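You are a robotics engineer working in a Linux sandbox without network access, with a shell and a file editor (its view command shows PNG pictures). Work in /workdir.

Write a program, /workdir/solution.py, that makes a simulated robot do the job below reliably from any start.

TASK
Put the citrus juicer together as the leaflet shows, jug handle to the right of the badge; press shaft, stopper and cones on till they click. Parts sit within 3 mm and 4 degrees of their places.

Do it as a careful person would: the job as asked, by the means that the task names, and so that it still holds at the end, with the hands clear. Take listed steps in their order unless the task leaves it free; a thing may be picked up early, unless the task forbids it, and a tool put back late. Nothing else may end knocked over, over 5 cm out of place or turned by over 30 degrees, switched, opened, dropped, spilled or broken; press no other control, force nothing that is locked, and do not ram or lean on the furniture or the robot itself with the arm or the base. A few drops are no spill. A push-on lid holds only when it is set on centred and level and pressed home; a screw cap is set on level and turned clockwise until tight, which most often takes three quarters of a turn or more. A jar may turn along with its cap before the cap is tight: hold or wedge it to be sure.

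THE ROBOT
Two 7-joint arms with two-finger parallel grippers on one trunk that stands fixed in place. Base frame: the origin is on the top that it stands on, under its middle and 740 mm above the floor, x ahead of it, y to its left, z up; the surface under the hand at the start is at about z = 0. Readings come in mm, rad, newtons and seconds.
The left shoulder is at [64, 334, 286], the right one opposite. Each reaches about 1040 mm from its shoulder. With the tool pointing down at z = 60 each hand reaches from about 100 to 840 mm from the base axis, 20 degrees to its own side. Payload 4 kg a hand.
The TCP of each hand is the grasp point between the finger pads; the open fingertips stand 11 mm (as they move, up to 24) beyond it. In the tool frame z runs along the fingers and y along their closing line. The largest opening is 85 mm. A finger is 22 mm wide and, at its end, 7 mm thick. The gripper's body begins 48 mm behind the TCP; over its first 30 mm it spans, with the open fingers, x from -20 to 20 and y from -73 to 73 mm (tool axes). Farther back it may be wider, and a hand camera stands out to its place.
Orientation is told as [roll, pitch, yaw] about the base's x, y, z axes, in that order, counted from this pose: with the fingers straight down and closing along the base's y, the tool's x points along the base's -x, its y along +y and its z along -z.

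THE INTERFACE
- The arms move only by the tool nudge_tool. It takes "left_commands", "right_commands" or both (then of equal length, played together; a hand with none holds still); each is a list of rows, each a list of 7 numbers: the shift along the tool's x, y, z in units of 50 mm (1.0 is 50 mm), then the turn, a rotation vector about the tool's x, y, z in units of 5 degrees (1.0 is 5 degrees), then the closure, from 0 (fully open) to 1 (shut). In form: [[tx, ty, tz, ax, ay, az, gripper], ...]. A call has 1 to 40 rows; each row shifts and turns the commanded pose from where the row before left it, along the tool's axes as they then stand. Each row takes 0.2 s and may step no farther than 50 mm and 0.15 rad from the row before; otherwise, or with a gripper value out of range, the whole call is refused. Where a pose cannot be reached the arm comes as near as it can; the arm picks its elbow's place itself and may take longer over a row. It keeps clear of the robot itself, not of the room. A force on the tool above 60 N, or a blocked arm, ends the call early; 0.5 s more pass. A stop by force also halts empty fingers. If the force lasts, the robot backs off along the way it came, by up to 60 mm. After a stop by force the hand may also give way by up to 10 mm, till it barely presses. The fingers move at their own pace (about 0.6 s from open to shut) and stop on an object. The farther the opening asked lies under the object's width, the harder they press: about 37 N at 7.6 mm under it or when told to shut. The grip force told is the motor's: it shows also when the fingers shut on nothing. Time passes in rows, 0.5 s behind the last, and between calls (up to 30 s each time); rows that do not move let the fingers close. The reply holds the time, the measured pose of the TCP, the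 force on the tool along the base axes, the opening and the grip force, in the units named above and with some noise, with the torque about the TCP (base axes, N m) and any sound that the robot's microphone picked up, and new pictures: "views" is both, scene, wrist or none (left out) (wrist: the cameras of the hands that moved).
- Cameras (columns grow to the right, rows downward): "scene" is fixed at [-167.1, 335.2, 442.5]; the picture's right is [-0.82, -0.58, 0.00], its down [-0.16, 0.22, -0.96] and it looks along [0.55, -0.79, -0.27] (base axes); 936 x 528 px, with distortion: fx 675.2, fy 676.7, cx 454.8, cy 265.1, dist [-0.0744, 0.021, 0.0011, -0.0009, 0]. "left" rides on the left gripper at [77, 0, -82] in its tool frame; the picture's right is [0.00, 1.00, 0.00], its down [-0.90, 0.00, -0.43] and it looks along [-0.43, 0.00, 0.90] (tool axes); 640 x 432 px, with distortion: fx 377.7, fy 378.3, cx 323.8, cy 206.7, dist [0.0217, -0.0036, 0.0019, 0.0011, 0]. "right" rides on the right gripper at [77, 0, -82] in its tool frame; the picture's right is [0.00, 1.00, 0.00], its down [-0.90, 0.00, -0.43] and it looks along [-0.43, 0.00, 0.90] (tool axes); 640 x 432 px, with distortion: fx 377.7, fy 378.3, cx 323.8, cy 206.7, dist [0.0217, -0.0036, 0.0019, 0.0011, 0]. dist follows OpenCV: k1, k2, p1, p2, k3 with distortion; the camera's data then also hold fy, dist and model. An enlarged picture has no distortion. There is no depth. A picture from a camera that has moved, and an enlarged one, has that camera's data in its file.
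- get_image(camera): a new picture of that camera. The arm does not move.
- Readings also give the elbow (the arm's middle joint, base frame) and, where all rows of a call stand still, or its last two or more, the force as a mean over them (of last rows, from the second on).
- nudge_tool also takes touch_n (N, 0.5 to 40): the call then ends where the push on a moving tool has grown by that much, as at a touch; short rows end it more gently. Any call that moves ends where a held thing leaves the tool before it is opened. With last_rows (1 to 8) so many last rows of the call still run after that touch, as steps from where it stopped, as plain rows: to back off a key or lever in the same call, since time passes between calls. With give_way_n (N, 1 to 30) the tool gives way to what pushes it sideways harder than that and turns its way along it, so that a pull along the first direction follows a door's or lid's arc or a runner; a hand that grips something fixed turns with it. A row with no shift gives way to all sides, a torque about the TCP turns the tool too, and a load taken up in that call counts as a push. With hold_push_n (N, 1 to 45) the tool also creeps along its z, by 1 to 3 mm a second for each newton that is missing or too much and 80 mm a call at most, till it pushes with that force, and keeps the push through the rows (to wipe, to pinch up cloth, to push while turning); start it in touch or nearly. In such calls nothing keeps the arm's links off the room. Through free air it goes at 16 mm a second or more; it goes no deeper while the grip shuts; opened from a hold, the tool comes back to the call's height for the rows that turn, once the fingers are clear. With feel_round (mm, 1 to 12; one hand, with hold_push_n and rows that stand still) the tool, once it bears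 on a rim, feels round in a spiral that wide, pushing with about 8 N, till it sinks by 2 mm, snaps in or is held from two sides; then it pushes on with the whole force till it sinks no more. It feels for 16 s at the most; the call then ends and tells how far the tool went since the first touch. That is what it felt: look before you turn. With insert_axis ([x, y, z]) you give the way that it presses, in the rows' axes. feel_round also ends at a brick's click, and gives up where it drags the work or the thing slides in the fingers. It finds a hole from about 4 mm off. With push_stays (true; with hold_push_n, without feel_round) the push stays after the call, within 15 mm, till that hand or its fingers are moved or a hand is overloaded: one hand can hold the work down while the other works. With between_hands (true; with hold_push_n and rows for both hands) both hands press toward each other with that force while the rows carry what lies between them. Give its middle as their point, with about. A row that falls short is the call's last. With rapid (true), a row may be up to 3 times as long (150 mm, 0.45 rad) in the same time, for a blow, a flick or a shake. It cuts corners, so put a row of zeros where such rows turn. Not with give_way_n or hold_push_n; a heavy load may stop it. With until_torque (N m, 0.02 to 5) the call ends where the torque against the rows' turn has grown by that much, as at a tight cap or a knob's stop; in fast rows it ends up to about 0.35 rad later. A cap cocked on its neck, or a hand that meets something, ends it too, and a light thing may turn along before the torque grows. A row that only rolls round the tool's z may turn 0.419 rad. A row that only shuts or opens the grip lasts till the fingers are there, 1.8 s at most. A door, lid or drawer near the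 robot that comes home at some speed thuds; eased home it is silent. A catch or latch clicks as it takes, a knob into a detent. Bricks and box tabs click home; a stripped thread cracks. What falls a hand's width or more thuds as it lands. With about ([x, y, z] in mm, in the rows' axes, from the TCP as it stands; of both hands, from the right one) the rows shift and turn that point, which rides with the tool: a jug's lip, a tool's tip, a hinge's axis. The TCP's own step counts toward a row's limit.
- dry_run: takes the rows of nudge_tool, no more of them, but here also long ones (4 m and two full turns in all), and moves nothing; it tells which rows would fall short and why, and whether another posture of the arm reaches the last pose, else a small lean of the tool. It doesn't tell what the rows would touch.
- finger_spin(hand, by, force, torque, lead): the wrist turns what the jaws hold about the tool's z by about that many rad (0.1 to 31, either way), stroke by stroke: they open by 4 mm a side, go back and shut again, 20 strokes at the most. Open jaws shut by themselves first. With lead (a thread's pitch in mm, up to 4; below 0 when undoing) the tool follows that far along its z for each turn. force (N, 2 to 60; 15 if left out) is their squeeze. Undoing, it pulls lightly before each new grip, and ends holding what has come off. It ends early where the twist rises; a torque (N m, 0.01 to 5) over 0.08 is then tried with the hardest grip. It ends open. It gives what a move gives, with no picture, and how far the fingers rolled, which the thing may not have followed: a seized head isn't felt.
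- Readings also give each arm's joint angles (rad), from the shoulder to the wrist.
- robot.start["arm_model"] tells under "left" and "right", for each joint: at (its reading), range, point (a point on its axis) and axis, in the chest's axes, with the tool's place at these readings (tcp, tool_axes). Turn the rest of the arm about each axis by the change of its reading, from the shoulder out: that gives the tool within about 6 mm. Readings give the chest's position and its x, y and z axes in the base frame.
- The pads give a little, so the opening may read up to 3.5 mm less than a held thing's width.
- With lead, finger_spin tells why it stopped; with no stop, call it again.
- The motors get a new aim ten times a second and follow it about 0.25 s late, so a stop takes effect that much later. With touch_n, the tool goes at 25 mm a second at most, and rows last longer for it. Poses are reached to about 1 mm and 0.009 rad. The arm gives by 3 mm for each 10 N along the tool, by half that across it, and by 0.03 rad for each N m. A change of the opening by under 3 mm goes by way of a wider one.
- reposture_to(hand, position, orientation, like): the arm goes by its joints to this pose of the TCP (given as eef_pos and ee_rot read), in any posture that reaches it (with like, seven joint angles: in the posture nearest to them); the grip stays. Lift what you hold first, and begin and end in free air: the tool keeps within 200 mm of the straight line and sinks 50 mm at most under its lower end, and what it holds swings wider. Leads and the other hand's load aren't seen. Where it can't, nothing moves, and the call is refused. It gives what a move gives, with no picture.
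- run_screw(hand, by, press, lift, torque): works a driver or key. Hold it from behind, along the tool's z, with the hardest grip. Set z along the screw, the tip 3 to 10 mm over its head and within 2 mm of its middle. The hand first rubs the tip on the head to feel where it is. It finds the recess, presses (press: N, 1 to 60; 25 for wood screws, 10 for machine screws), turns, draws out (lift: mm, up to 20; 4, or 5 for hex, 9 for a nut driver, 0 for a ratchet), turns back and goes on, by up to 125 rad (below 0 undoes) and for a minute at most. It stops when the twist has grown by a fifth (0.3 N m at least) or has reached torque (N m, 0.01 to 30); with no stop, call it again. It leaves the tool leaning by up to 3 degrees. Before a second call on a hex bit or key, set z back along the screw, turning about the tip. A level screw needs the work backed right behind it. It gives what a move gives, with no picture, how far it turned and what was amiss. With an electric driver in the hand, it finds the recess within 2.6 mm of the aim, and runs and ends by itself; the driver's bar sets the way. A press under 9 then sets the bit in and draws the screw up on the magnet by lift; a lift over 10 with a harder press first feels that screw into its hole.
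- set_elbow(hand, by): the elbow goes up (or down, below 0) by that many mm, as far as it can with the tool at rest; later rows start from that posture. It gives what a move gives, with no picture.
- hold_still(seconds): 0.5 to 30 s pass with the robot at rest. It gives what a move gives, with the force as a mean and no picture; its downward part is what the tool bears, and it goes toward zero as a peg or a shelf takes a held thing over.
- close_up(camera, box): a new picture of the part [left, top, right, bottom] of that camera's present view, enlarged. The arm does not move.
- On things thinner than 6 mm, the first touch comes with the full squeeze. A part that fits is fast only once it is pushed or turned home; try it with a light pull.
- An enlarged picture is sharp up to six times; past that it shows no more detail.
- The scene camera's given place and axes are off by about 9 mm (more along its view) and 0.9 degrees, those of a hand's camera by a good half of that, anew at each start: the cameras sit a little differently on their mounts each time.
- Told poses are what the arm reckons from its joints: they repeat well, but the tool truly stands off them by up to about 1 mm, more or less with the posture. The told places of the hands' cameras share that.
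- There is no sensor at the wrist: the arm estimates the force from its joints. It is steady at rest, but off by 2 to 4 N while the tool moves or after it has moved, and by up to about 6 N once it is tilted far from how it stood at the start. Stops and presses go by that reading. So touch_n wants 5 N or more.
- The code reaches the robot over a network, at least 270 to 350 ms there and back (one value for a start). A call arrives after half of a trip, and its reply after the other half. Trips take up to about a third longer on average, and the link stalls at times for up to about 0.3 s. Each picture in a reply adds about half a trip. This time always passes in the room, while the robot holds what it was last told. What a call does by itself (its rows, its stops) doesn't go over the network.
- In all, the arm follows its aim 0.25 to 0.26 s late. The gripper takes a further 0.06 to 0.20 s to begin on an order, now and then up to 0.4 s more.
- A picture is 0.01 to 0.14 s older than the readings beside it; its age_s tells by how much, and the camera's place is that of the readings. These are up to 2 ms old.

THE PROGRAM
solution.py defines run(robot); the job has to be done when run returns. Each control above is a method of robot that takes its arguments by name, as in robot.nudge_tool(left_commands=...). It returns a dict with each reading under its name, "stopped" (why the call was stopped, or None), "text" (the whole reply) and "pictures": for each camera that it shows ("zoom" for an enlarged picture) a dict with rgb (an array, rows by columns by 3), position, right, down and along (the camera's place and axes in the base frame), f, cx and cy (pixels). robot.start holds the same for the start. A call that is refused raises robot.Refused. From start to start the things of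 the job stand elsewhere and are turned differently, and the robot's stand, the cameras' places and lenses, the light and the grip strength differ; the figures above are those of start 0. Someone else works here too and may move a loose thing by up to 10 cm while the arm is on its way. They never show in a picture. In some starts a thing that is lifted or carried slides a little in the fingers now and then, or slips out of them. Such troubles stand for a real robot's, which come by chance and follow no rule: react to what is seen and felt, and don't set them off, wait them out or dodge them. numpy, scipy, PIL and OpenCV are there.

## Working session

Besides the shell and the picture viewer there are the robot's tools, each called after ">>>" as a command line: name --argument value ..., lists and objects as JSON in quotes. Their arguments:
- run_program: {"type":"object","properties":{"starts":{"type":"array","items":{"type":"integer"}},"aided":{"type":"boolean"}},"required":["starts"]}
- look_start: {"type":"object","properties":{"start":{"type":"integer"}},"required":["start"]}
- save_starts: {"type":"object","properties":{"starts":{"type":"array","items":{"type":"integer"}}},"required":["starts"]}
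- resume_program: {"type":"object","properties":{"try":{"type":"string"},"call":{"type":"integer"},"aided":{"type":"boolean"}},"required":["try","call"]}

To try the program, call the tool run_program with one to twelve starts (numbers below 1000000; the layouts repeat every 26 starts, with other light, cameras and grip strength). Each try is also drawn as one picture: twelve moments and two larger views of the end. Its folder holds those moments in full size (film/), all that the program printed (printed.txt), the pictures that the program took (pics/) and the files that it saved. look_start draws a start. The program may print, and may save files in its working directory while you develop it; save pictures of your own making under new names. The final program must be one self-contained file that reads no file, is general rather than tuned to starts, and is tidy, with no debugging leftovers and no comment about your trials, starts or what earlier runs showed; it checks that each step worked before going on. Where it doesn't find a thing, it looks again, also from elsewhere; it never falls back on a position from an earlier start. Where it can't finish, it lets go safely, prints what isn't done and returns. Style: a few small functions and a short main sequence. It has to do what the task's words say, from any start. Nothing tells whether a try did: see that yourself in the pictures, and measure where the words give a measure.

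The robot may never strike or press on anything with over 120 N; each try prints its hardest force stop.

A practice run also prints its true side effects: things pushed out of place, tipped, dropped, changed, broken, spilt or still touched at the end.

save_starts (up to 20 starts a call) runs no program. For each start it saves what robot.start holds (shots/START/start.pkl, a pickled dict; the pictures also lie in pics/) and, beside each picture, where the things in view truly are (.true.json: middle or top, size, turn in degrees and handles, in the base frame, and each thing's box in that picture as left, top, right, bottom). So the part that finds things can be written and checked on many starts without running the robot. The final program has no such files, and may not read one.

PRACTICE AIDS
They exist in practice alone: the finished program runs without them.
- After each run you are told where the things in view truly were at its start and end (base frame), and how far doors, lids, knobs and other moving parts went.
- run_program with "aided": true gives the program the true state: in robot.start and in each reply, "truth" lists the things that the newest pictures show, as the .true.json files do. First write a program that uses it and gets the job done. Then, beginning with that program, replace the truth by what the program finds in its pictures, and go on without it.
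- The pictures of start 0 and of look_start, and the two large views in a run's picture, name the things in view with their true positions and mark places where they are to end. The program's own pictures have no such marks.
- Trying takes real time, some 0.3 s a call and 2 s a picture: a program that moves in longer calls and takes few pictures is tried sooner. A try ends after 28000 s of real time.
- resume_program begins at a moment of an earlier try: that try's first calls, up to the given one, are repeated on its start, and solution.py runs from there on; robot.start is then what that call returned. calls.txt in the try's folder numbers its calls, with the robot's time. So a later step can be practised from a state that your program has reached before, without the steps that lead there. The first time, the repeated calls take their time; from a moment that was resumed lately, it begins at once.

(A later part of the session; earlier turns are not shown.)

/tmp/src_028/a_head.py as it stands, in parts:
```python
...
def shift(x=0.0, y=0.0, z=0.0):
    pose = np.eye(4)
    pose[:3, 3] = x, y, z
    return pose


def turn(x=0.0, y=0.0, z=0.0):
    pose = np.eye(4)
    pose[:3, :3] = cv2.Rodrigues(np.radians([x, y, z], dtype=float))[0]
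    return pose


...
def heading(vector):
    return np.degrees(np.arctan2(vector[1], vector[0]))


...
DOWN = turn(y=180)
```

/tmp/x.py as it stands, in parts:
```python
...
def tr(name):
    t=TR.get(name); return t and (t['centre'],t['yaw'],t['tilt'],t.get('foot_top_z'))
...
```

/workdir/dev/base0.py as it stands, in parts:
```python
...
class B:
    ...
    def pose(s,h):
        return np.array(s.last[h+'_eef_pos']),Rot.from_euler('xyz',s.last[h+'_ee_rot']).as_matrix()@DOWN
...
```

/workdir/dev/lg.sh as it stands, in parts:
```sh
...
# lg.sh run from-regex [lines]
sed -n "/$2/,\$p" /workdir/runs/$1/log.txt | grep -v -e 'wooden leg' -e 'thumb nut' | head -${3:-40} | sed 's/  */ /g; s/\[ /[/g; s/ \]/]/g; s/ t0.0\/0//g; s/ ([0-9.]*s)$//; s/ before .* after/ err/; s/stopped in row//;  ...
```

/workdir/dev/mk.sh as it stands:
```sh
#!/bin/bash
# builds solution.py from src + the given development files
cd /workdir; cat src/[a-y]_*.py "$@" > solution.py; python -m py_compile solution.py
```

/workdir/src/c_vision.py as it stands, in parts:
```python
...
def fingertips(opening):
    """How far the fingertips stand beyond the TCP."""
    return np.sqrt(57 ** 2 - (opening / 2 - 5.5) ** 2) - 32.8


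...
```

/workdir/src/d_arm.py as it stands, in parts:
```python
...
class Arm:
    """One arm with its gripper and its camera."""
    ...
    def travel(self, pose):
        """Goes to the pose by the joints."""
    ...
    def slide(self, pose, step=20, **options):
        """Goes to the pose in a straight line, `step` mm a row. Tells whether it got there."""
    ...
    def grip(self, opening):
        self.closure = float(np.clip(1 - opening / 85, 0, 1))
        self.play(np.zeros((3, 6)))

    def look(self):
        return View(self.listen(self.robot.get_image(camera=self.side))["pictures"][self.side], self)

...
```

>>> resume_program --try "029_start3" --call 248 --aided true

```text
start 3: the program ran to its end; ended at 623 s after 20 calls; force stops 0; side effects: cj shaft is still touched; picture: runs/044_start3/film.png
truly, at the start (base frame, mm): juicer base middle [212.0, 129.0, 35.0], turned -156.0 degrees; juice jug middle [133.0, -121.0, 35.0], turned 91.0 degrees; fine juice sieve middle [216.0, 422.0, 14.0], turned 79.0 degrees; pulp strainer middle [394.0, 302.0, 17.0], turned -89.0 degrees; pulp wiper middle [375.0, 150.0, 8.0], turned 58.0 degrees; dust cover middle [337.0, -71.0, 37.0], turned -56.0 degrees; drive shaft middle [341.0, 409.0, 52.0], turned 33.0 degrees; spout stopper middle [288.0, 307.0, 11.0], turned -158.0 degrees; small reamer cone middle [542.0, 373.0, 20.0], turned 149.0 degrees; large reamer cone middle [464.0, -233.0, 27.0], turned 18.0 degrees; press spindle middle [275.0, 585.0, 31.0], turned -90.0 degrees; juicer leaflet middle [579.0, 90.0, 133.0], turned -90.0 degrees; three-armed plate middle [377.0, 735.0, 9.0], turned -90.0 degrees; spindle holder middle [275.0, 585.0, 15.0], turned -90.0 degrees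; wooden leg middle [250.0, 670.0, 30.0], turned -90.0 degrees; pasta press leaflet middle [579.0, 920.0, 133.0], turned -90.0 degrees
truly, at the end (base frame, mm): juicer base middle [212.0, 129.0, 35.0], turned -156.0 degrees; juice jug middle [152.0, -141.0, 35.0], turned 79.0 degrees; fine juice sieve middle [211.0, 132.0, 99.0], turned -123.0 degrees; pulp strainer middle [212.0, 131.0, 111.0], turned 129.0 degrees; pulp wiper middle [212.0, 130.0, 105.0], turned -153.0 degrees; dust cover middle [337.0, -71.0, 37.0], turned -56.0 degrees; drive shaft middle [212.0, 130.0, 128.0], turned -94.0 degrees; spout stopper middle [383.0, 232.0, 11.0], turned -173.0 degrees; small reamer cone middle [542.0, 373.0, 20.0], turned 149.0 degrees; large reamer cone middle [464.0, -233.0, 27.0], turned 18.0 degrees; juicer leaflet middle [579.0, 90.0, 133.0], turned -90.0 degrees
0 175.9 [-0.7 -0.3  0.8] 0 0 114.0 35.0 35.0
#7 ['heard: pop'] None
2 177.3 [-0.8 -0.9  0.3] 0 1 116.0 35.0 35.0
4 179.4 [ 0.4 -0.8 -1.3] 0 1 118.0 35.0 35.0
6 181.4 [ 0.1  0.4 -2. ] 0 1 120.0 35.0 35.0
8 183.9 [ 0.6 -1.1 -1.4] 0 1 122.0 35.0 35.0
11 186.4 [ 0.6 -0.1 -1. ] 0 1 125.0 35.0 35.0
14 189.6 [ 1.   0.2 -1.2] 0 1 128.0 35.0 35.0
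#18 BAD ['shaft 14.0 0 0', 'jug 280.2 -125 0']
```

```bash
cd /workdir && cat > dev/e7.py <<'E'
def _run(robot):
    arms=[Arm(robot,s) for s in('left','right')]; B=tr('juicer base')[0]
    a=min(arms,key=lambda a:norm(a.pose[:2,3]-B[:2])); P=builtins.print
    def rep(x):
        a.look(); P(x,a.force,a.snaps,a.pops,*[tr(k)[0::2] for k in('drive shaft','pulp strainer')])
    c=shift(*a.pose[:2,3],127)@turn(z=heading(a.pose[:,1])-90)
    p=c@shift(0,57.3,21.5+11)@DOWN@shift(z=11-fingertips(3))
    a.travel(shift(z=60)@p); a.grip(15); a.slide(p,step=3); a.grip(0); rep('grip')
    for y in (2,3.2,4.5,6,-2,-3.2,-4.5,-6):
        a.slide(p@shift(0,0,-3),step=1); a.slide(p@shift(0,y,-3),step=1); a.slide(p@shift(0,y,2),step=1); rep(y)
        a.slide(p,step=1)
        if a.snaps: break
    a.grip(15); a.slide(shift(z=60)@p,step=5); rep('end')
E
cat dev/dbg.py dev/e7.py >/tmp/x.py; dev/mk.sh /tmp/x.py
```

```text
(no output)
```

>>> resume_program --try "029_start21" --call 381 --aided true

```text
start 21: the program ran to its end; ended at 981 s after 50 calls; force stops 0; side effects: none; picture: runs/045_start21/film.png
truly, at the start (base frame, mm): juicer base middle [210.0, -245.0, 35.0], turned -40.0 degrees; juice jug middle [319.0, -437.0, 35.0], turned 119.0 degrees; fine juice sieve middle [92.0, -117.0, 14.0], turned 150.0 degrees; pulp strainer middle [233.0, 229.0, 17.0], turned -109.0 degrees; pulp wiper middle [344.0, -111.0, 8.0], turned 114.0 degrees; dust cover middle [492.0, -251.0, 37.0], turned -70.0 degrees; drive shaft middle [260.0, 6.0, 52.0], turned 95.0 degrees; spout stopper middle [359.0, -303.0, 11.0], turned 101.0 degrees; small reamer cone middle [113.0, 132.0, 20.0], turned 78.0 degrees; large reamer cone middle [599.0, -342.0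, 27.0], turned 94.0 degrees; juicer leaflet middle [487.0, 49.0, 133.0], turned -45.0 degrees
truly, at the end (base frame, mm): juicer base middle [210.0, -245.0, 35.0], turned -40.0 degrees; juice jug middle [217.0, -248.0, 97.0], turned -40.0 degrees; fine juice sieve middle [213.0, -244.0, 133.0], turned -144.0 degrees; pulp strainer middle [212.0, -246.0, 144.0], turned -167.0 degrees; pulp wiper middle [212.0, -245.0, 138.0], turned 141.0 degrees; dust cover middle [492.0, -251.0, 37.0], turned -70.0 degrees; drive shaft middle [211.0, -245.0, 115.0], turned 91.0 degrees; spout stopper middle [153.0, -195.0, 127.0], turned 175.0 degrees; small reamer cone middle [212.0, -245.0, 168.0], turned 39.0 degrees; large reamer cone middle [599.0, -342.0, 27.0], turned 94.0 degrees; juicer leaflet middle [487.0, 49.0, 133.0], turned -45.0 degrees
grip [-0.4  0.7  0.6] 0 0 ([210.0, -245.0, 114.0], 1) ([211.0, -247.0, 144.0], 0)
2 [-0.4  0.1 -0.2] 0 0 ([211.0, -246.0, 116.0], 2) ([211.0, -248.0, 144.0], 0)
3.2 [1.1 0.1 1.1] 0 0 ([210.0, -247.0, 115.0], 2) ([211.0, -249.0, 144.0], 0)
4.5 [ 0.7  0.5 -0.1] 0 0 ([210.0, -248.0, 115.0], 3) ([210.0, -250.0, 144.0], 0)
6 [ 0.   1.8 -0.7] 0 0 ([209.0, -248.0, 116.0], 4) ([210.0, -251.0, 145.0], 1)
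-2 [-0.2 -0.7  2.1] 0 0 ([212.0, -245.0, 116.0], 2) ([214.0, -244.0, 144.0], 0)
-3.2 [ 1.  -0.3  1. ] 0 0 ([212.0, -244.0, 116.0], 2) ([214.0, -243.0, 144.0], 0)
-4.5 [-0.5 -0.8  0.5] 0 0 ([212.0, -243.0, 115.0], 3) ([214.0, -242.0, 144.0], 0)
-6 [-3.8 -3.3  3.6] 0 0 ([212.0, -243.0, 115.0], 3) ([214.0, -241.0, 144.0], 0)
end [ 0.   0.  -0.8] 0 0 ([211.0, -245.0, 115.0], 1) ([212.0, -246.0, 144.0], 0)
#48 BAD ['jug 2.7 0 0', 'sieve 3.2 0 0']
```

```bash
cd /workdir && f(){ grep -B$3 -m${4:-1} "PRINT Setback: $2" runs/$1/log.txt | grep -v -e 'wooden leg' -e 'thumb nut' | sed 's/  */ /g; s/\[ /[/g; s/ \]/]/g; s/ t0.0\/0//g; s/ ([0-9.]*s)$//; s/ before .* after/ err/' | cut -c1-170; echo; }; f 029_start17 'the spout' 7; f 029_start21 'the juice jug' 5; f 029_start21 'the spout' 6; f 029_start21 'there is no' 6; f 029_start4 'the fine' 6; f 029_start4 'the pulp' 14 2
```

```text
 #134 t346 rep l [214.1, 120.2, 210.1] [-0.1 12.1 89.8] F [0.3, 0.5, -0.6] w 84.8 0.0 
 #135 t350 rep l [116.3, 3.8, 209.6] [0.1 11.7 -15.3] F [1.1, 2.0, -0.2] w 84.8 0.0 
 #136 t352 rep l [116.7, 3.2, 174.7] [-0.2 12. -15.4] F [1.9, 1.2, 0.4] w 84.8 0.1 
 search v137 spout stopper [90. 11.] 0.37 err 3 | [160.5 15.5] 0.09 err 74
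 > hunt spout stopper
 #138 t355 rep l [58.3, 72.3, 355.4] [0.2 -0.2 -65.3] F [-0.3, 1.2, -1.3] w 84.8 0.0 
 search v139 spout stopper [85.5 12.5] 0.79 err 3 | [256.5 -88.] 0.18 err 196
 PRINT Setback: the spout stopper is not where it was

 fit v103 juice jug [321.6 -442.6 0.] d [-0. -0. 0.] [0. 0. -0.1] sup 0.98 e 0.77 err [-0.2 -0.6 0.] y0.2
 #104 t260 nud r [311.8, -472.0, 222.1] [-0.1 -11.8 67.6] F [0.4, 0.1, 0.4] w 33.6 0.0 
 TRUTH moved juice jug [319.0, -437.0, 35.0] 119.0 -> [270.0, -510.0, 35.0] 121.0 0
 #105 t265 nud r [316.6, -453.2, 109.8] [0. -12.1 63.] F [-0.9, 0.3, 0.5] w 33.6 0.2 {'touch_n': 10} 
 fit v106 juice jug [309.9 -454.6 0.] d [-0.2 -0.3 0.] [0. 0. -0.] sup 0.23 e -0.01 err [37.1 60.4 0.] y-1.8
 PRINT Setback: the juice jug is not where it was

 fit v149 juice jug [209.4 -244.9 62.] d [-0. -0. 0.] [0. 0. 0.] sup 1.00 e 0.18 err [-1.2 0.4 0.] y0.5
 > pick spout stopper left
 #150 t386 rep l [150.4, -196.1, 210.3] [0. 0.2 126.] F [-0.7, -1.9, 0.5] w 84.7 0.1 
 #151 t389 rep l [348.2, -277.2, 209.4] [0. -0.2 135.3] F [-1.2, -0.7, 0.7] w 84.7 0.1 
 #152 t390 rep l [355.9, -293.1, 176.2] [0. -0.3 135.3] F [0.4, -0.9, -1.1] w 84.7 0.0 
 search v153 spout stopper [358.5 -302.5] 0.89 err 1
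 PRINT Setback: the spout stopper is not where it was

 #244 t586 nud l [289.1, 239.3, 45.7] [0. -0.1 -80.4] F [-0.7, -2.0, 0.3] w 3.2 20.2 
 fit v245 pulp strainer [232.4 230.7 0.] d [0.3 0.3 0.] [0. 0. 0.] sup 0.83 e 0.63 err [-0.6 -0.3 -0.1]
 fit v245 pulp strainer [232.5 230.8 1.1] d [0.1 0. 1.1] [-0.2 0.3 -0.1] sup 0.98 e 0.68 err [-0.4 -0.2 1.] t0.4/0
 sight_load v245 true slide [0.2 0.6 -0.1] tilt 0 yaw 0.0
 #246 t588 nud l [289.6, 239.5, 85.6] [0. -0.1 -80.4] F [-1.0, -1.5, 0.8] w 3.2 20.6 
 > insert left
 PRINT Setback: there is no free way for the hand

 search v151 fine juice sieve [144. 57.5] 0.88 err 1 | [109.5 81.5] 0.04 err 43
 fit v152 fine juice sieve [144.9 56.6 0.] d [0.1 -0.2 0.] [0. 0. 0.] sup 0.98 e 0.91 err [-0.1 -1.4 -0.5]
 #153 t357 nud r [205.3, 53.4, 181.1] [0. 0.1 -92.4] F [0.5, 0.2, 0.1] w 14.7 0.0 
 TRUTH moved fine juice sieve [145.0, 58.0, 14.0] -83.0 -> [97.0, 103.0, 14.0] -89.0 0
 #154 t363 nud r [205.9, 54.2, 65.7] [0. 0.1 -92.3] F [0.3, 1.0, 0.0] w 14.7 0.1 {'touch_n': 10} 
 fit v155 fine juice sieve [132.9 67.8 0.] d [0. -0.1 0.] [0. 0. 0.] sup 0.47 e 0.07 err [35.9 -35.2 -0.5]
 PRINT Setback: the fine juice sieve is not where it was

 sight_load v201 true slide [1.1 -0.2 -0.1] tilt 0 yaw 0.0
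 #202 t461 nud r [405.2, 39.9, 86.1] [-0.1 0. -135.7] F [0.6, -0.7, -2.6] w 4.0 29.1 
 > insert right
 #203 t463 rep r [405.2, 40.1, 210.2] [-0.1 -0.1 -135.7] F [-1.4, -0.8, -1.6] w 4.0 29.5 
 #204 t466 rep r [374.0, -222.2, 230.0] [0.1 0.1 -138.9] F [0.7, 1.8, -1.5] w 4.0 29.4 
 > check_hold right
 fit v205 pulp strainer [336.8 -178.9 184.2] d [-0.1 -0.1 -0.1] [-0.2 0.2 -0.] sup 0.96 e 0.78 err [-0.2 -0.8 0.1] t0.3/0
 sight_load v205 true slide [0.6 -0.5 0.2] tilt 0 yaw 0.0
 #206 t470 nud r [374.0, -221.0, 216.7] [0.1 0.1 -138.8] F [0.0, 0.8, 0.1] w 4.0 29.3 {'touch_n': 7} 
 #207 t473 nud r [374.1, -221.5, 207.3] [0.1 0.1 -138.8] F [0.3, -1.7, 0.5] w 4.0 29.2 {'touch_n': 7} 
 #208 t480 nud r [373.8, -221.7, 183.5] [0.1 0. -138.8] F [-0.8, 1.0, 0.6] w 4.0 29.1 {'touch_n': 7} ['stopped in row 31 (right hand): TOUCH']
 > check_hold right
 fit v209 pulp strainer [336.4 -178.5 138.1] d [-0.2 -0.1 0.3] [-0.2 0.4 -0.] sup 0.95 e 0.73 err [-0.5 -0.4 0.] t0.5/0
 sight_load v209 true slide [0.5 -0. -0.3] tilt 0 yaw 0.0
 PRINT Setback: the pulp strainer does not go home
--
 sight_load v232 true slide [-0. 0.1 -0.1] tilt 0 yaw 0.0
 #233 t535 nud r [415.3, 56.1, 85.9] [0.2 0. -116.2] F [0.4, 0.4, -2.3] w 2.4 27.1 
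 > insert right
 #234 t537 rep r [415.6, 56.6, 210.0] [0.2 0. -116.2] F [-0.6, -0.3, -0.1] w 2.4 27.5 
 #235 t540 rep r [381.4, -213.7, 229.8] [0.3 -0.1 -128.7] F [1.0, 1.5, -0.5] w 2.4 26.7 
 > check_hold right
 fit v236 pulp strainer [336.5 -178.9 183.6] d [-0. -0.2 -0.4] [-0.5 -0.1 0.] sup 0.97 e 0.78 err [-0.5 -0.7 0.5] t0.7/1
 sight_load v236 true slide [0.8 -0. 0.9] tilt 1 yaw 0.0
 #237 t544 nud r [381.6, -213.2, 216.7] [0.3 -0.2 -128.7] F [-0.9, -1.2, -0.2] w 2.4 27.5 {'touch_n': 7} 
 #238 t547 nud r [381.9, -213.3, 206.7] [0.3 -0.2 -128.7] F [-0.7, 0.0, 0.1] w 2.4 27.3 {'touch_n': 7} 
 #239 t555 nud r [382.0, -213.1, 183.6] [0.3 -0.2 -128.7] F [-1.2, 0.5, 0.5] w 2.4 27.2 {'touch_n': 7} ['stopped in row 32 (right hand): TOUCH']
 > check_hold right
 fit v240 pulp strainer [336.9 -178.4 137.7] d [-0.2 -0.3 -0.1] [-0.7 0.2 -0.] sup 0.97 e 0.72 err [-1. -0.2 0.6] t0.9/1
 sight_load v240 true slide [0.6 0.7 0.7] tilt 1 yaw 0.0
 PRINT Setback: the pulp strainer does not go home
```

```bash
cd /workdir && sed -n '232,443p' runs/029_start4/log.txt | grep -e 'fit v.*\(sieve\|strainer\|base\) \[ *33' -e TOUCH -e PRINT | sed 's/  */ /g; s/\[ /[/g; s/ \]/]/g; s/ t0.0\/0//g; s/ ([0-9.]*s)$//; s/ before .* after/ err/' | cut -c1-150; grep -B30 'PRINT Setback: there is no' runs/029_start21/log.txt | grep -e plan -e ' rep ' | sed 's/  */ /g' | cut -c1-90; grep -A60 'PRINT Setback: there is no' runs/029_start21/log.txt | grep -e plan -e ' rep ' -e '>' | sed 's/  */ /g' | cut -c1-90
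```

```text
 fit v148 juicer base [336.8 -177.2 0.] d [-0.1 0.2 0.] [0. 0. 0.] sup 0.91 e 0.71 err [-0.2 -0.2 0.] y-0.5
 PRINT Setback: the fine juice sieve is not where it was
 fit v161 juicer base [337. -177.7 0.] d [0.3 -1. 0.] [0. 0. -0.] sup 0.86 e 0.75 err [0. -0.7 -0.] y0.9
 fit v161 juicer base [337.1 -177.8 0.] d [-0.1 -0.1 0.] [0. 0. 0.3] sup 0.83 e 0.61 err [0.1 -0.8 -0.] y-0.3
 fit v163 juicer base [336.5 -177.3 0.] d [-0.2 -0.2 0.] [0. 0. -0.] sup 0.95 e 0.80 err [-0.5 -0.3 -0.] y-0.3
 fit v178 fine juice sieve [337.3 -178.1 183.2] d [0. -0.2 0.3] [-0.8 -0.5 -0.] sup 0.99 e 0.78 err [0.2 -0.9 -0.3] t0.9/1
 fit v182 fine juice sieve [336.6 -177.9 121.] d [0.3 -0.3 0.3] [-0.8 -0.8 -0.] sup 0.96 e 0.70 err [-0.5 -0.7 0.5] t1.2/1
 #183 t429 nud r [382.4, -217.2, 160.4] [0.1 0.1 -130.7] F [0.0, -0.1, 2.7] w 4.0 28.7 {'touch_n': 7} ['stopped in row 7 (right hand): TOUCH']
 fit v189 fine juice sieve [336.2 -177.6 120.2] d [-0.3 0.3 1.2] [0.1 0.7 -0.] sup 1.00 e 0.93 err [-0.8 -0.4 0.7] t0.7/0
 fit v191 juicer base [336.9 -177.8 0.] d [-0.5 0.3 0.] [0. 0. -0.] sup 0.96 e 0.81 err [-0.1 -0.8 -0.] y-0.3
 fit v192 fine juice sieve [336.9 -177.8 119.] d [-0.1 -0. 0.] [0. 0. -0.] sup 0.99 e 0.89 err [-0.1 -0.8 -0.5]
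 fit v205 pulp strainer [336.8 -178.9 184.2] d [-0.1 -0.1 -0.1] [-0.2 0.2 -0.] sup 0.96 e 0.78 err [-0.2 -0.8 0.1] t0.3/0
 #208 t480 nud r [373.8, -221.7, 183.5] [0.1 0. -138.8] F [-0.8, 1.0, 0.6] w 4.0 29.1 {'touch_n': 7} ['stopped in row 31 (right hand): TOUCH']
 fit v209 pulp strainer [336.4 -178.5 138.1] d [-0.2 -0.1 0.3] [-0.2 0.4 -0.] sup 0.95 e 0.73 err [-0.5 -0.4 0.] t0.5/0
 PRINT Setback: the pulp strainer does not go home
 #214 t498 nud r [409.2, 47.1, 45.3] [-0.2 -0.1 -126.6] F [-0.7, 0.1, 1.5] w 4.0 28.9 {'touch_n': 7} ['stopped in row 33 (right hand): TOUCH']
 fit v220 juicer base [336.5 -177.9 0.] d [0.1 -0.5 0.] [0. 0. -0.] sup 0.90 e 0.83 err [-0.5 -0.9 0.] y-0.5
 fit v220 juicer base [337. -177.9 0.] d [0. -0.4 0.] [0. 0. 0.] sup 0.74 e 0.51 err [-0. -0.9 0.] y-0.5
 fit v222 juicer base [336.6 -177.7 0.] d [0.1 0.3 0.] [0. 0. -0.] sup 0.97 e 0.82 err [-0.4 -0.7 0.] y-0.5
 fit v223 fine juice sieve [336.7 -177.8 119.] d [-0. -0. 0.] [0. 0. -0.] sup 1.00 e 0.89 err [-0.3 -0.8 -0.5]
 fit v236 pulp strainer [336.5 -178.9 183.6] d [-0. -0.2 -0.4] [-0.5 -0.1 0.] sup 0.97 e 0.78 err [-0.5 -0.7 0.5] t0.7/1
 #239 t555 nud r [382.0, -213.1, 183.6] [0.3 -0.2 -128.7] F [-1.2, 0.5, 0.5] w 2.4 27.2 {'touch_n': 7} ['stopped in row 32 (right hand): TOUCH']
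 fit v240 pulp strainer [336.9 -178.4 137.7] d [-0.2 -0.3 -0.1] [-0.7 0.2 -0.] sup 0.97 e 0.72 err [-1. -0.2 0.6] t0.9/1
 PRINT Setback: the pulp strainer does not go home
 #245 t572 nud r [409.9, 48.3, 45.4] [0.1 0.1 -126.5] F [-0.8, -0.5, 0.9] w 2.4 27.2 {'touch_n': 7} ['stopped in row 34 (right hand): TOUCH']
 fit v251 juicer base [336.7 -178. 0.] d [0.1 -0.7 0.] [0. 0. 0.] sup 0.93 e 0.83 err [-0.3 -1. 0.] y-0.4
 fit v251 juicer base [337. -178.1 0.] d [-0. -0.3 0.] [0. 0. 0.9] sup 0.73 e 0.51 err [0. -1.1 0.] y-0.2
 fit v253 juicer base [336.3 -177.6 0.] d [-0.3 -0.1 0.] [0. 0. 0.] sup 0.94 e 0.80 err [-0.7 -0.6 0.] y-0.2
 fit v254 fine juice sieve [336.4 -177.6 119.] d [0. -0.1 0.] [0. 0. 0.] sup 0.99 e 0.90 err [-0.6 -0.6 -0.5]
 fit v267 pulp strainer [336.8 -178.4 183.3] d [0. -0.2 -0.2] [-0.4 0. -0.1] sup 0.96 e 0.79 err [-0.2 -0.3 0.2] t0.4/0
 fit v271 pulp strainer [337.4 -177.2 129.6] d [0.3 -0.1 0.8] [-0.3 -0.2 -0.1] sup 0.87 e 0.70 err [0.3 -0.1 0.5] t0.4/1
 #272 t632 nud r [386.5, -204.7, 172.5] [0.1 0. -118.7] F [-0.4, -0.5, 0.2] w 4.0 29.6 {'touch_n': 7} ['stopped in row 7 (right hand): TOUCH']
 fit v278 pulp strainer [336.2 -177.3 127.9] d [0.2 0.1 0.9] [0.2 0.7 0.] sup 0.99 e 0.92 err [-0.7 -0.1 0.8] t0.7/0
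 #229 t557 rep l [195.0, -245.4, 274.0] [ 0.1 -0.2 -175.3] F [0.9, -1.6, 0.6] w 84.7 0.1 
 plan left tilt 0 r 201 stopover None (0.3s)
 #232 t560 rep l [209.5, -301.7, 229.0] [ -0.1 0.1 -179.9] F [0.5, 0.5, -0.4] w 84.7 0.1 
 #235 t564 rep l [210.0, -301.5, 270.6] [ 0.1 0.1 -179.8] F [-0.4, -1.1, 0.3] w 84.7 0.0 
 #236 t569 rep l [290.2, 238.0, 270.1] [ -0.2 -0.1 -80.4] F [-1.0, -1.9, -0.7] w 84.7 0.0 
 #237 t571 rep l [290.1, 237.8, 187.3] [ -0.1 -0.1 -80.4] F [-1.0, -1.7, -0.5] w 84.7 0.1 
 > free_hand
 > set_down left
 #247 t595 rep l [289.7, 239.1, 209.9] [ 0. -0.1 -80.4] F [-1.5, -0.8, -0.5] w 3.2 20.8 
 #248 t597 rep l [277.5, 21.6, 210.4] [ -0.1 -0.1 -92.3] F [0.2, -0.8, -0.5] w 3.2 20.3 
 #249 t600 rep l [277.3, 22.4, 70.4] [ -0.1 -0.2 -92.3] F [-0.9, -1.0, -0.3] w 3.2 20.5 
 > check_hold left
 > release left
 > find_badge
 #255 t622 rep l [319.2, 143.4, 429.8] [ 0. 0.3 144.3] F [1.3, -1.2, -0.1] w 85.1 0.0 
 #256 t625 rep r [83.1, -458.1, 214.8] [ -0.2 -40.2 61.2] F [-0.6, -1.2, 0.7] w 84.7 0.0 
 > add_part pulp strainer
 plan right tilt 0 r 390 stopover None (0.4s)
 > sight_seat pulp strainer right
 #259 t634 rep r [222.1, -301.2, 229.1] [ -0.1 0.1 -167.2] F [-0.1, -0.6, 1.1] w 84.7 0.1 
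 > pick pulp strainer right
 #262 t639 rep r [267.4, -6.8, 188.0] [ 0.3 -0.2 -124.2] F [0.3, 0.7, -0.5] w 84.7 0.0 
 > insert right
 #272 t658 rep r [268.4, -7.2, 180.2] [ 0.3 -0.1 -124.2] F [0.8, 0.8, -0.7] w 4.0 21.3 
 #273 t661 rep r [223.2, -301.1, 229.5] [ 0.3 -0.4 -167.1] F [0.6, 0.6, 0.3] w 4.0 21.7 
 > check_hold right
 > check_hold right
 > release right
 > is_seated pulp strainer
 #283 t687 rep r [201.2, -256.7, 274.2] [ -0.1 0.2 -130.4] F [-0.9, -0.4, 1.3] w 85.1 0.1 
 > press_home
```

```bash
cd /workdir && grep -h -A8 '> is_seated spout' runs/029_start*/log.txt runs/027_start*/log.txt | grep 'fit v' | sed 's/  */ /g' | cut -c1-130; cat dev/show.py; cat dev/off.py
```

```text
 fit v180 spout stopper [ 165.8 -145.1 116.1] d [-0. 0.9 0.1] [-0.1 -0. 0. ] sup 0.49 e 0.54 before [-0.8 -1.7 -1. ] t0.0/0 after 
 fit v189 spout stopper [ 150.9 -194.6 116.7] d [-0.7 0.9 0.7] [0. 0.2 0. ] sup 0.91 e 0.82 before [-1.2 -0.8 -1. ] t0.0/0 after [
 fit v146 spout stopper [283.1 162.8 116.4] d [-1.4 -1.6 0.4] [-0. 0.4 0. ] sup 0.89 e 0.88 before [ 0.5 -2.2 -1. ] t0.0/0 after [
 fit v135 spout stopper [ 332. -255.9 115.4] d [-1.9 -0.5 -0.6] [ 0. -0.1 0. ] sup 0.94 e 0.88 before [-0.4 -0. -1. ] t0.0/0 after
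 fit v136 spout stopper [ 332.9 -256. 114.1] d [-1.2 -0.7 -1.9] [-0.1 -0.2 0. ] sup 0.96 e 0.85 before [-0.7 -1.7 -1. ] t0.0/0 aft
 fit v161 spout stopper [ 178.9 -184.8 115.2] d [-1.1 0.1 -0.8] [-0.2 0.9 0. ] sup 0.93 e 0.85 before [-0.4 -0.6 -1. ] t0.0/0 afte
 fit v136 spout stopper [ 335.3 -303.6 117. ] d [-1.3 0.4 1. ] [-0.4 1.4 -0. ] sup 0.88 e 0.92 before [-0.6 0.1 -1. ] t0.0/0 after
exec(open('/workdir/dev/off.py').read())
# show.py run n n ... : last fit of each picture, before (top) and after (bottom)
run='/workdir/runs/'+sys.argv[1]; ims=[]; ns=list(map(int,sys.argv[2:])); W=min(620,1300//len(ns))
for n in ns:
    F=[f for f in fits(run) if f[0]==n]; v=vload(run,n)
    xs=[draw(v,[(PARTS[F[-1][1]].shape,F[-1][i])] if F else [],k=1) for i in(3,4)]
    ims.append(np.vstack([cv2.resize(x,(W,W*2//3),interpolation=cv2.INTER_AREA) for x in xs]))
cv2.imwrite('/workdir/dev/v.png',np.hstack(ims))
import glob,pickle,time,sys,os
for _f in sorted(glob.glob('/workdir/src/[a-y]_*.py')): exec(compile(open(_f).read(),_f,'exec'))
np.set_printoptions(suppress=True,precision=2,linewidth=200)
class FA:
    def __init__(s): s.mount=MOUNT
def mkview(p,L,h,arm=None):
    a=arm or FA(); T=np.eye(4); T[:3,:3]=Rotation.from_euler('xyz',L[h+'_ee_rot']).as_matrix(); T=shift(*L[h+'_eef_pos'])@T@DOWN
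    a.pose=T;a.opening=L[h+'_width']; return View(p,a)
def survey(f):
    out,T=pickle.load(open(f,'rb')); A={'left':FA(),'right':FA()}
    return [mkview(p,L,h,A[h]) for h,p,L in out],T
def draw(v,items,im=None,k=2,others=()):
    if im is None: im=cv2.resize(np.uint8(np.clip(v.rgb[...,::-1]*1.15,0,255)),None,fx=k,fy=k)
    for sh,pose in items:
        pts,_=seen_edges(v,sh,pose,others)
        for u in v.project(moved(pose,pts)): cv2.circle(im,tuple(np.int32((u*k+(k-1)/2)*16).tolist()),20,(255,0,255),-1,16,4)
    return im
def load(f,arm=None):
    d=pickle.load(open(f,'rb')); v=View.__new__(View)
    for k in('tool','opening','focal','centre','size'): setattr(v,k,d[k])
    v.rgb=d['rgb'].astype(np.float32); v.arm=arm or FA()
    if arm is None: v.arm.mount=d['mount']
    return v,d
_m=np.load('/workdir/dev/m1.npy'); MT1=MOUNT@shift(*_m[:3])@turn(*np.degrees(_m[3:]/200))
def old(f):
    p=pickle.load(open(f,'rb')); a=FA(); a.mount=MT1
    return mkview(p,p['last'],'right',a),p
def vload(run,n,arm=None):
    d=pickle.load(open(f'{run}/v{n:03d}.pkl','rb')); v=View.__new__(View); v.n=n; v.T=d['T']
    for k in('tool','opening','focal','centre','size'): setattr(v,k,d[k])
    v.rgb=cv2.imread(f'{run}/v{n:03d}.png')[...,::-1].astype(np.float32); v.arm=arm or FA()
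    if arm is None: v.arm.mount=d['mount']
    return v
def fits(run):
    f=open(f'{run}/fits.pkl','rb'); out=[]
    while True:
        try: out.append(pickle.load(f))
        except EOFError: return out
PARTS={p.name:p for p in [BASE]+STEPS}
```

```bash
cd /workdir && python dev/show.py 029_start2 180 && echo ok
```

```text
ok
```

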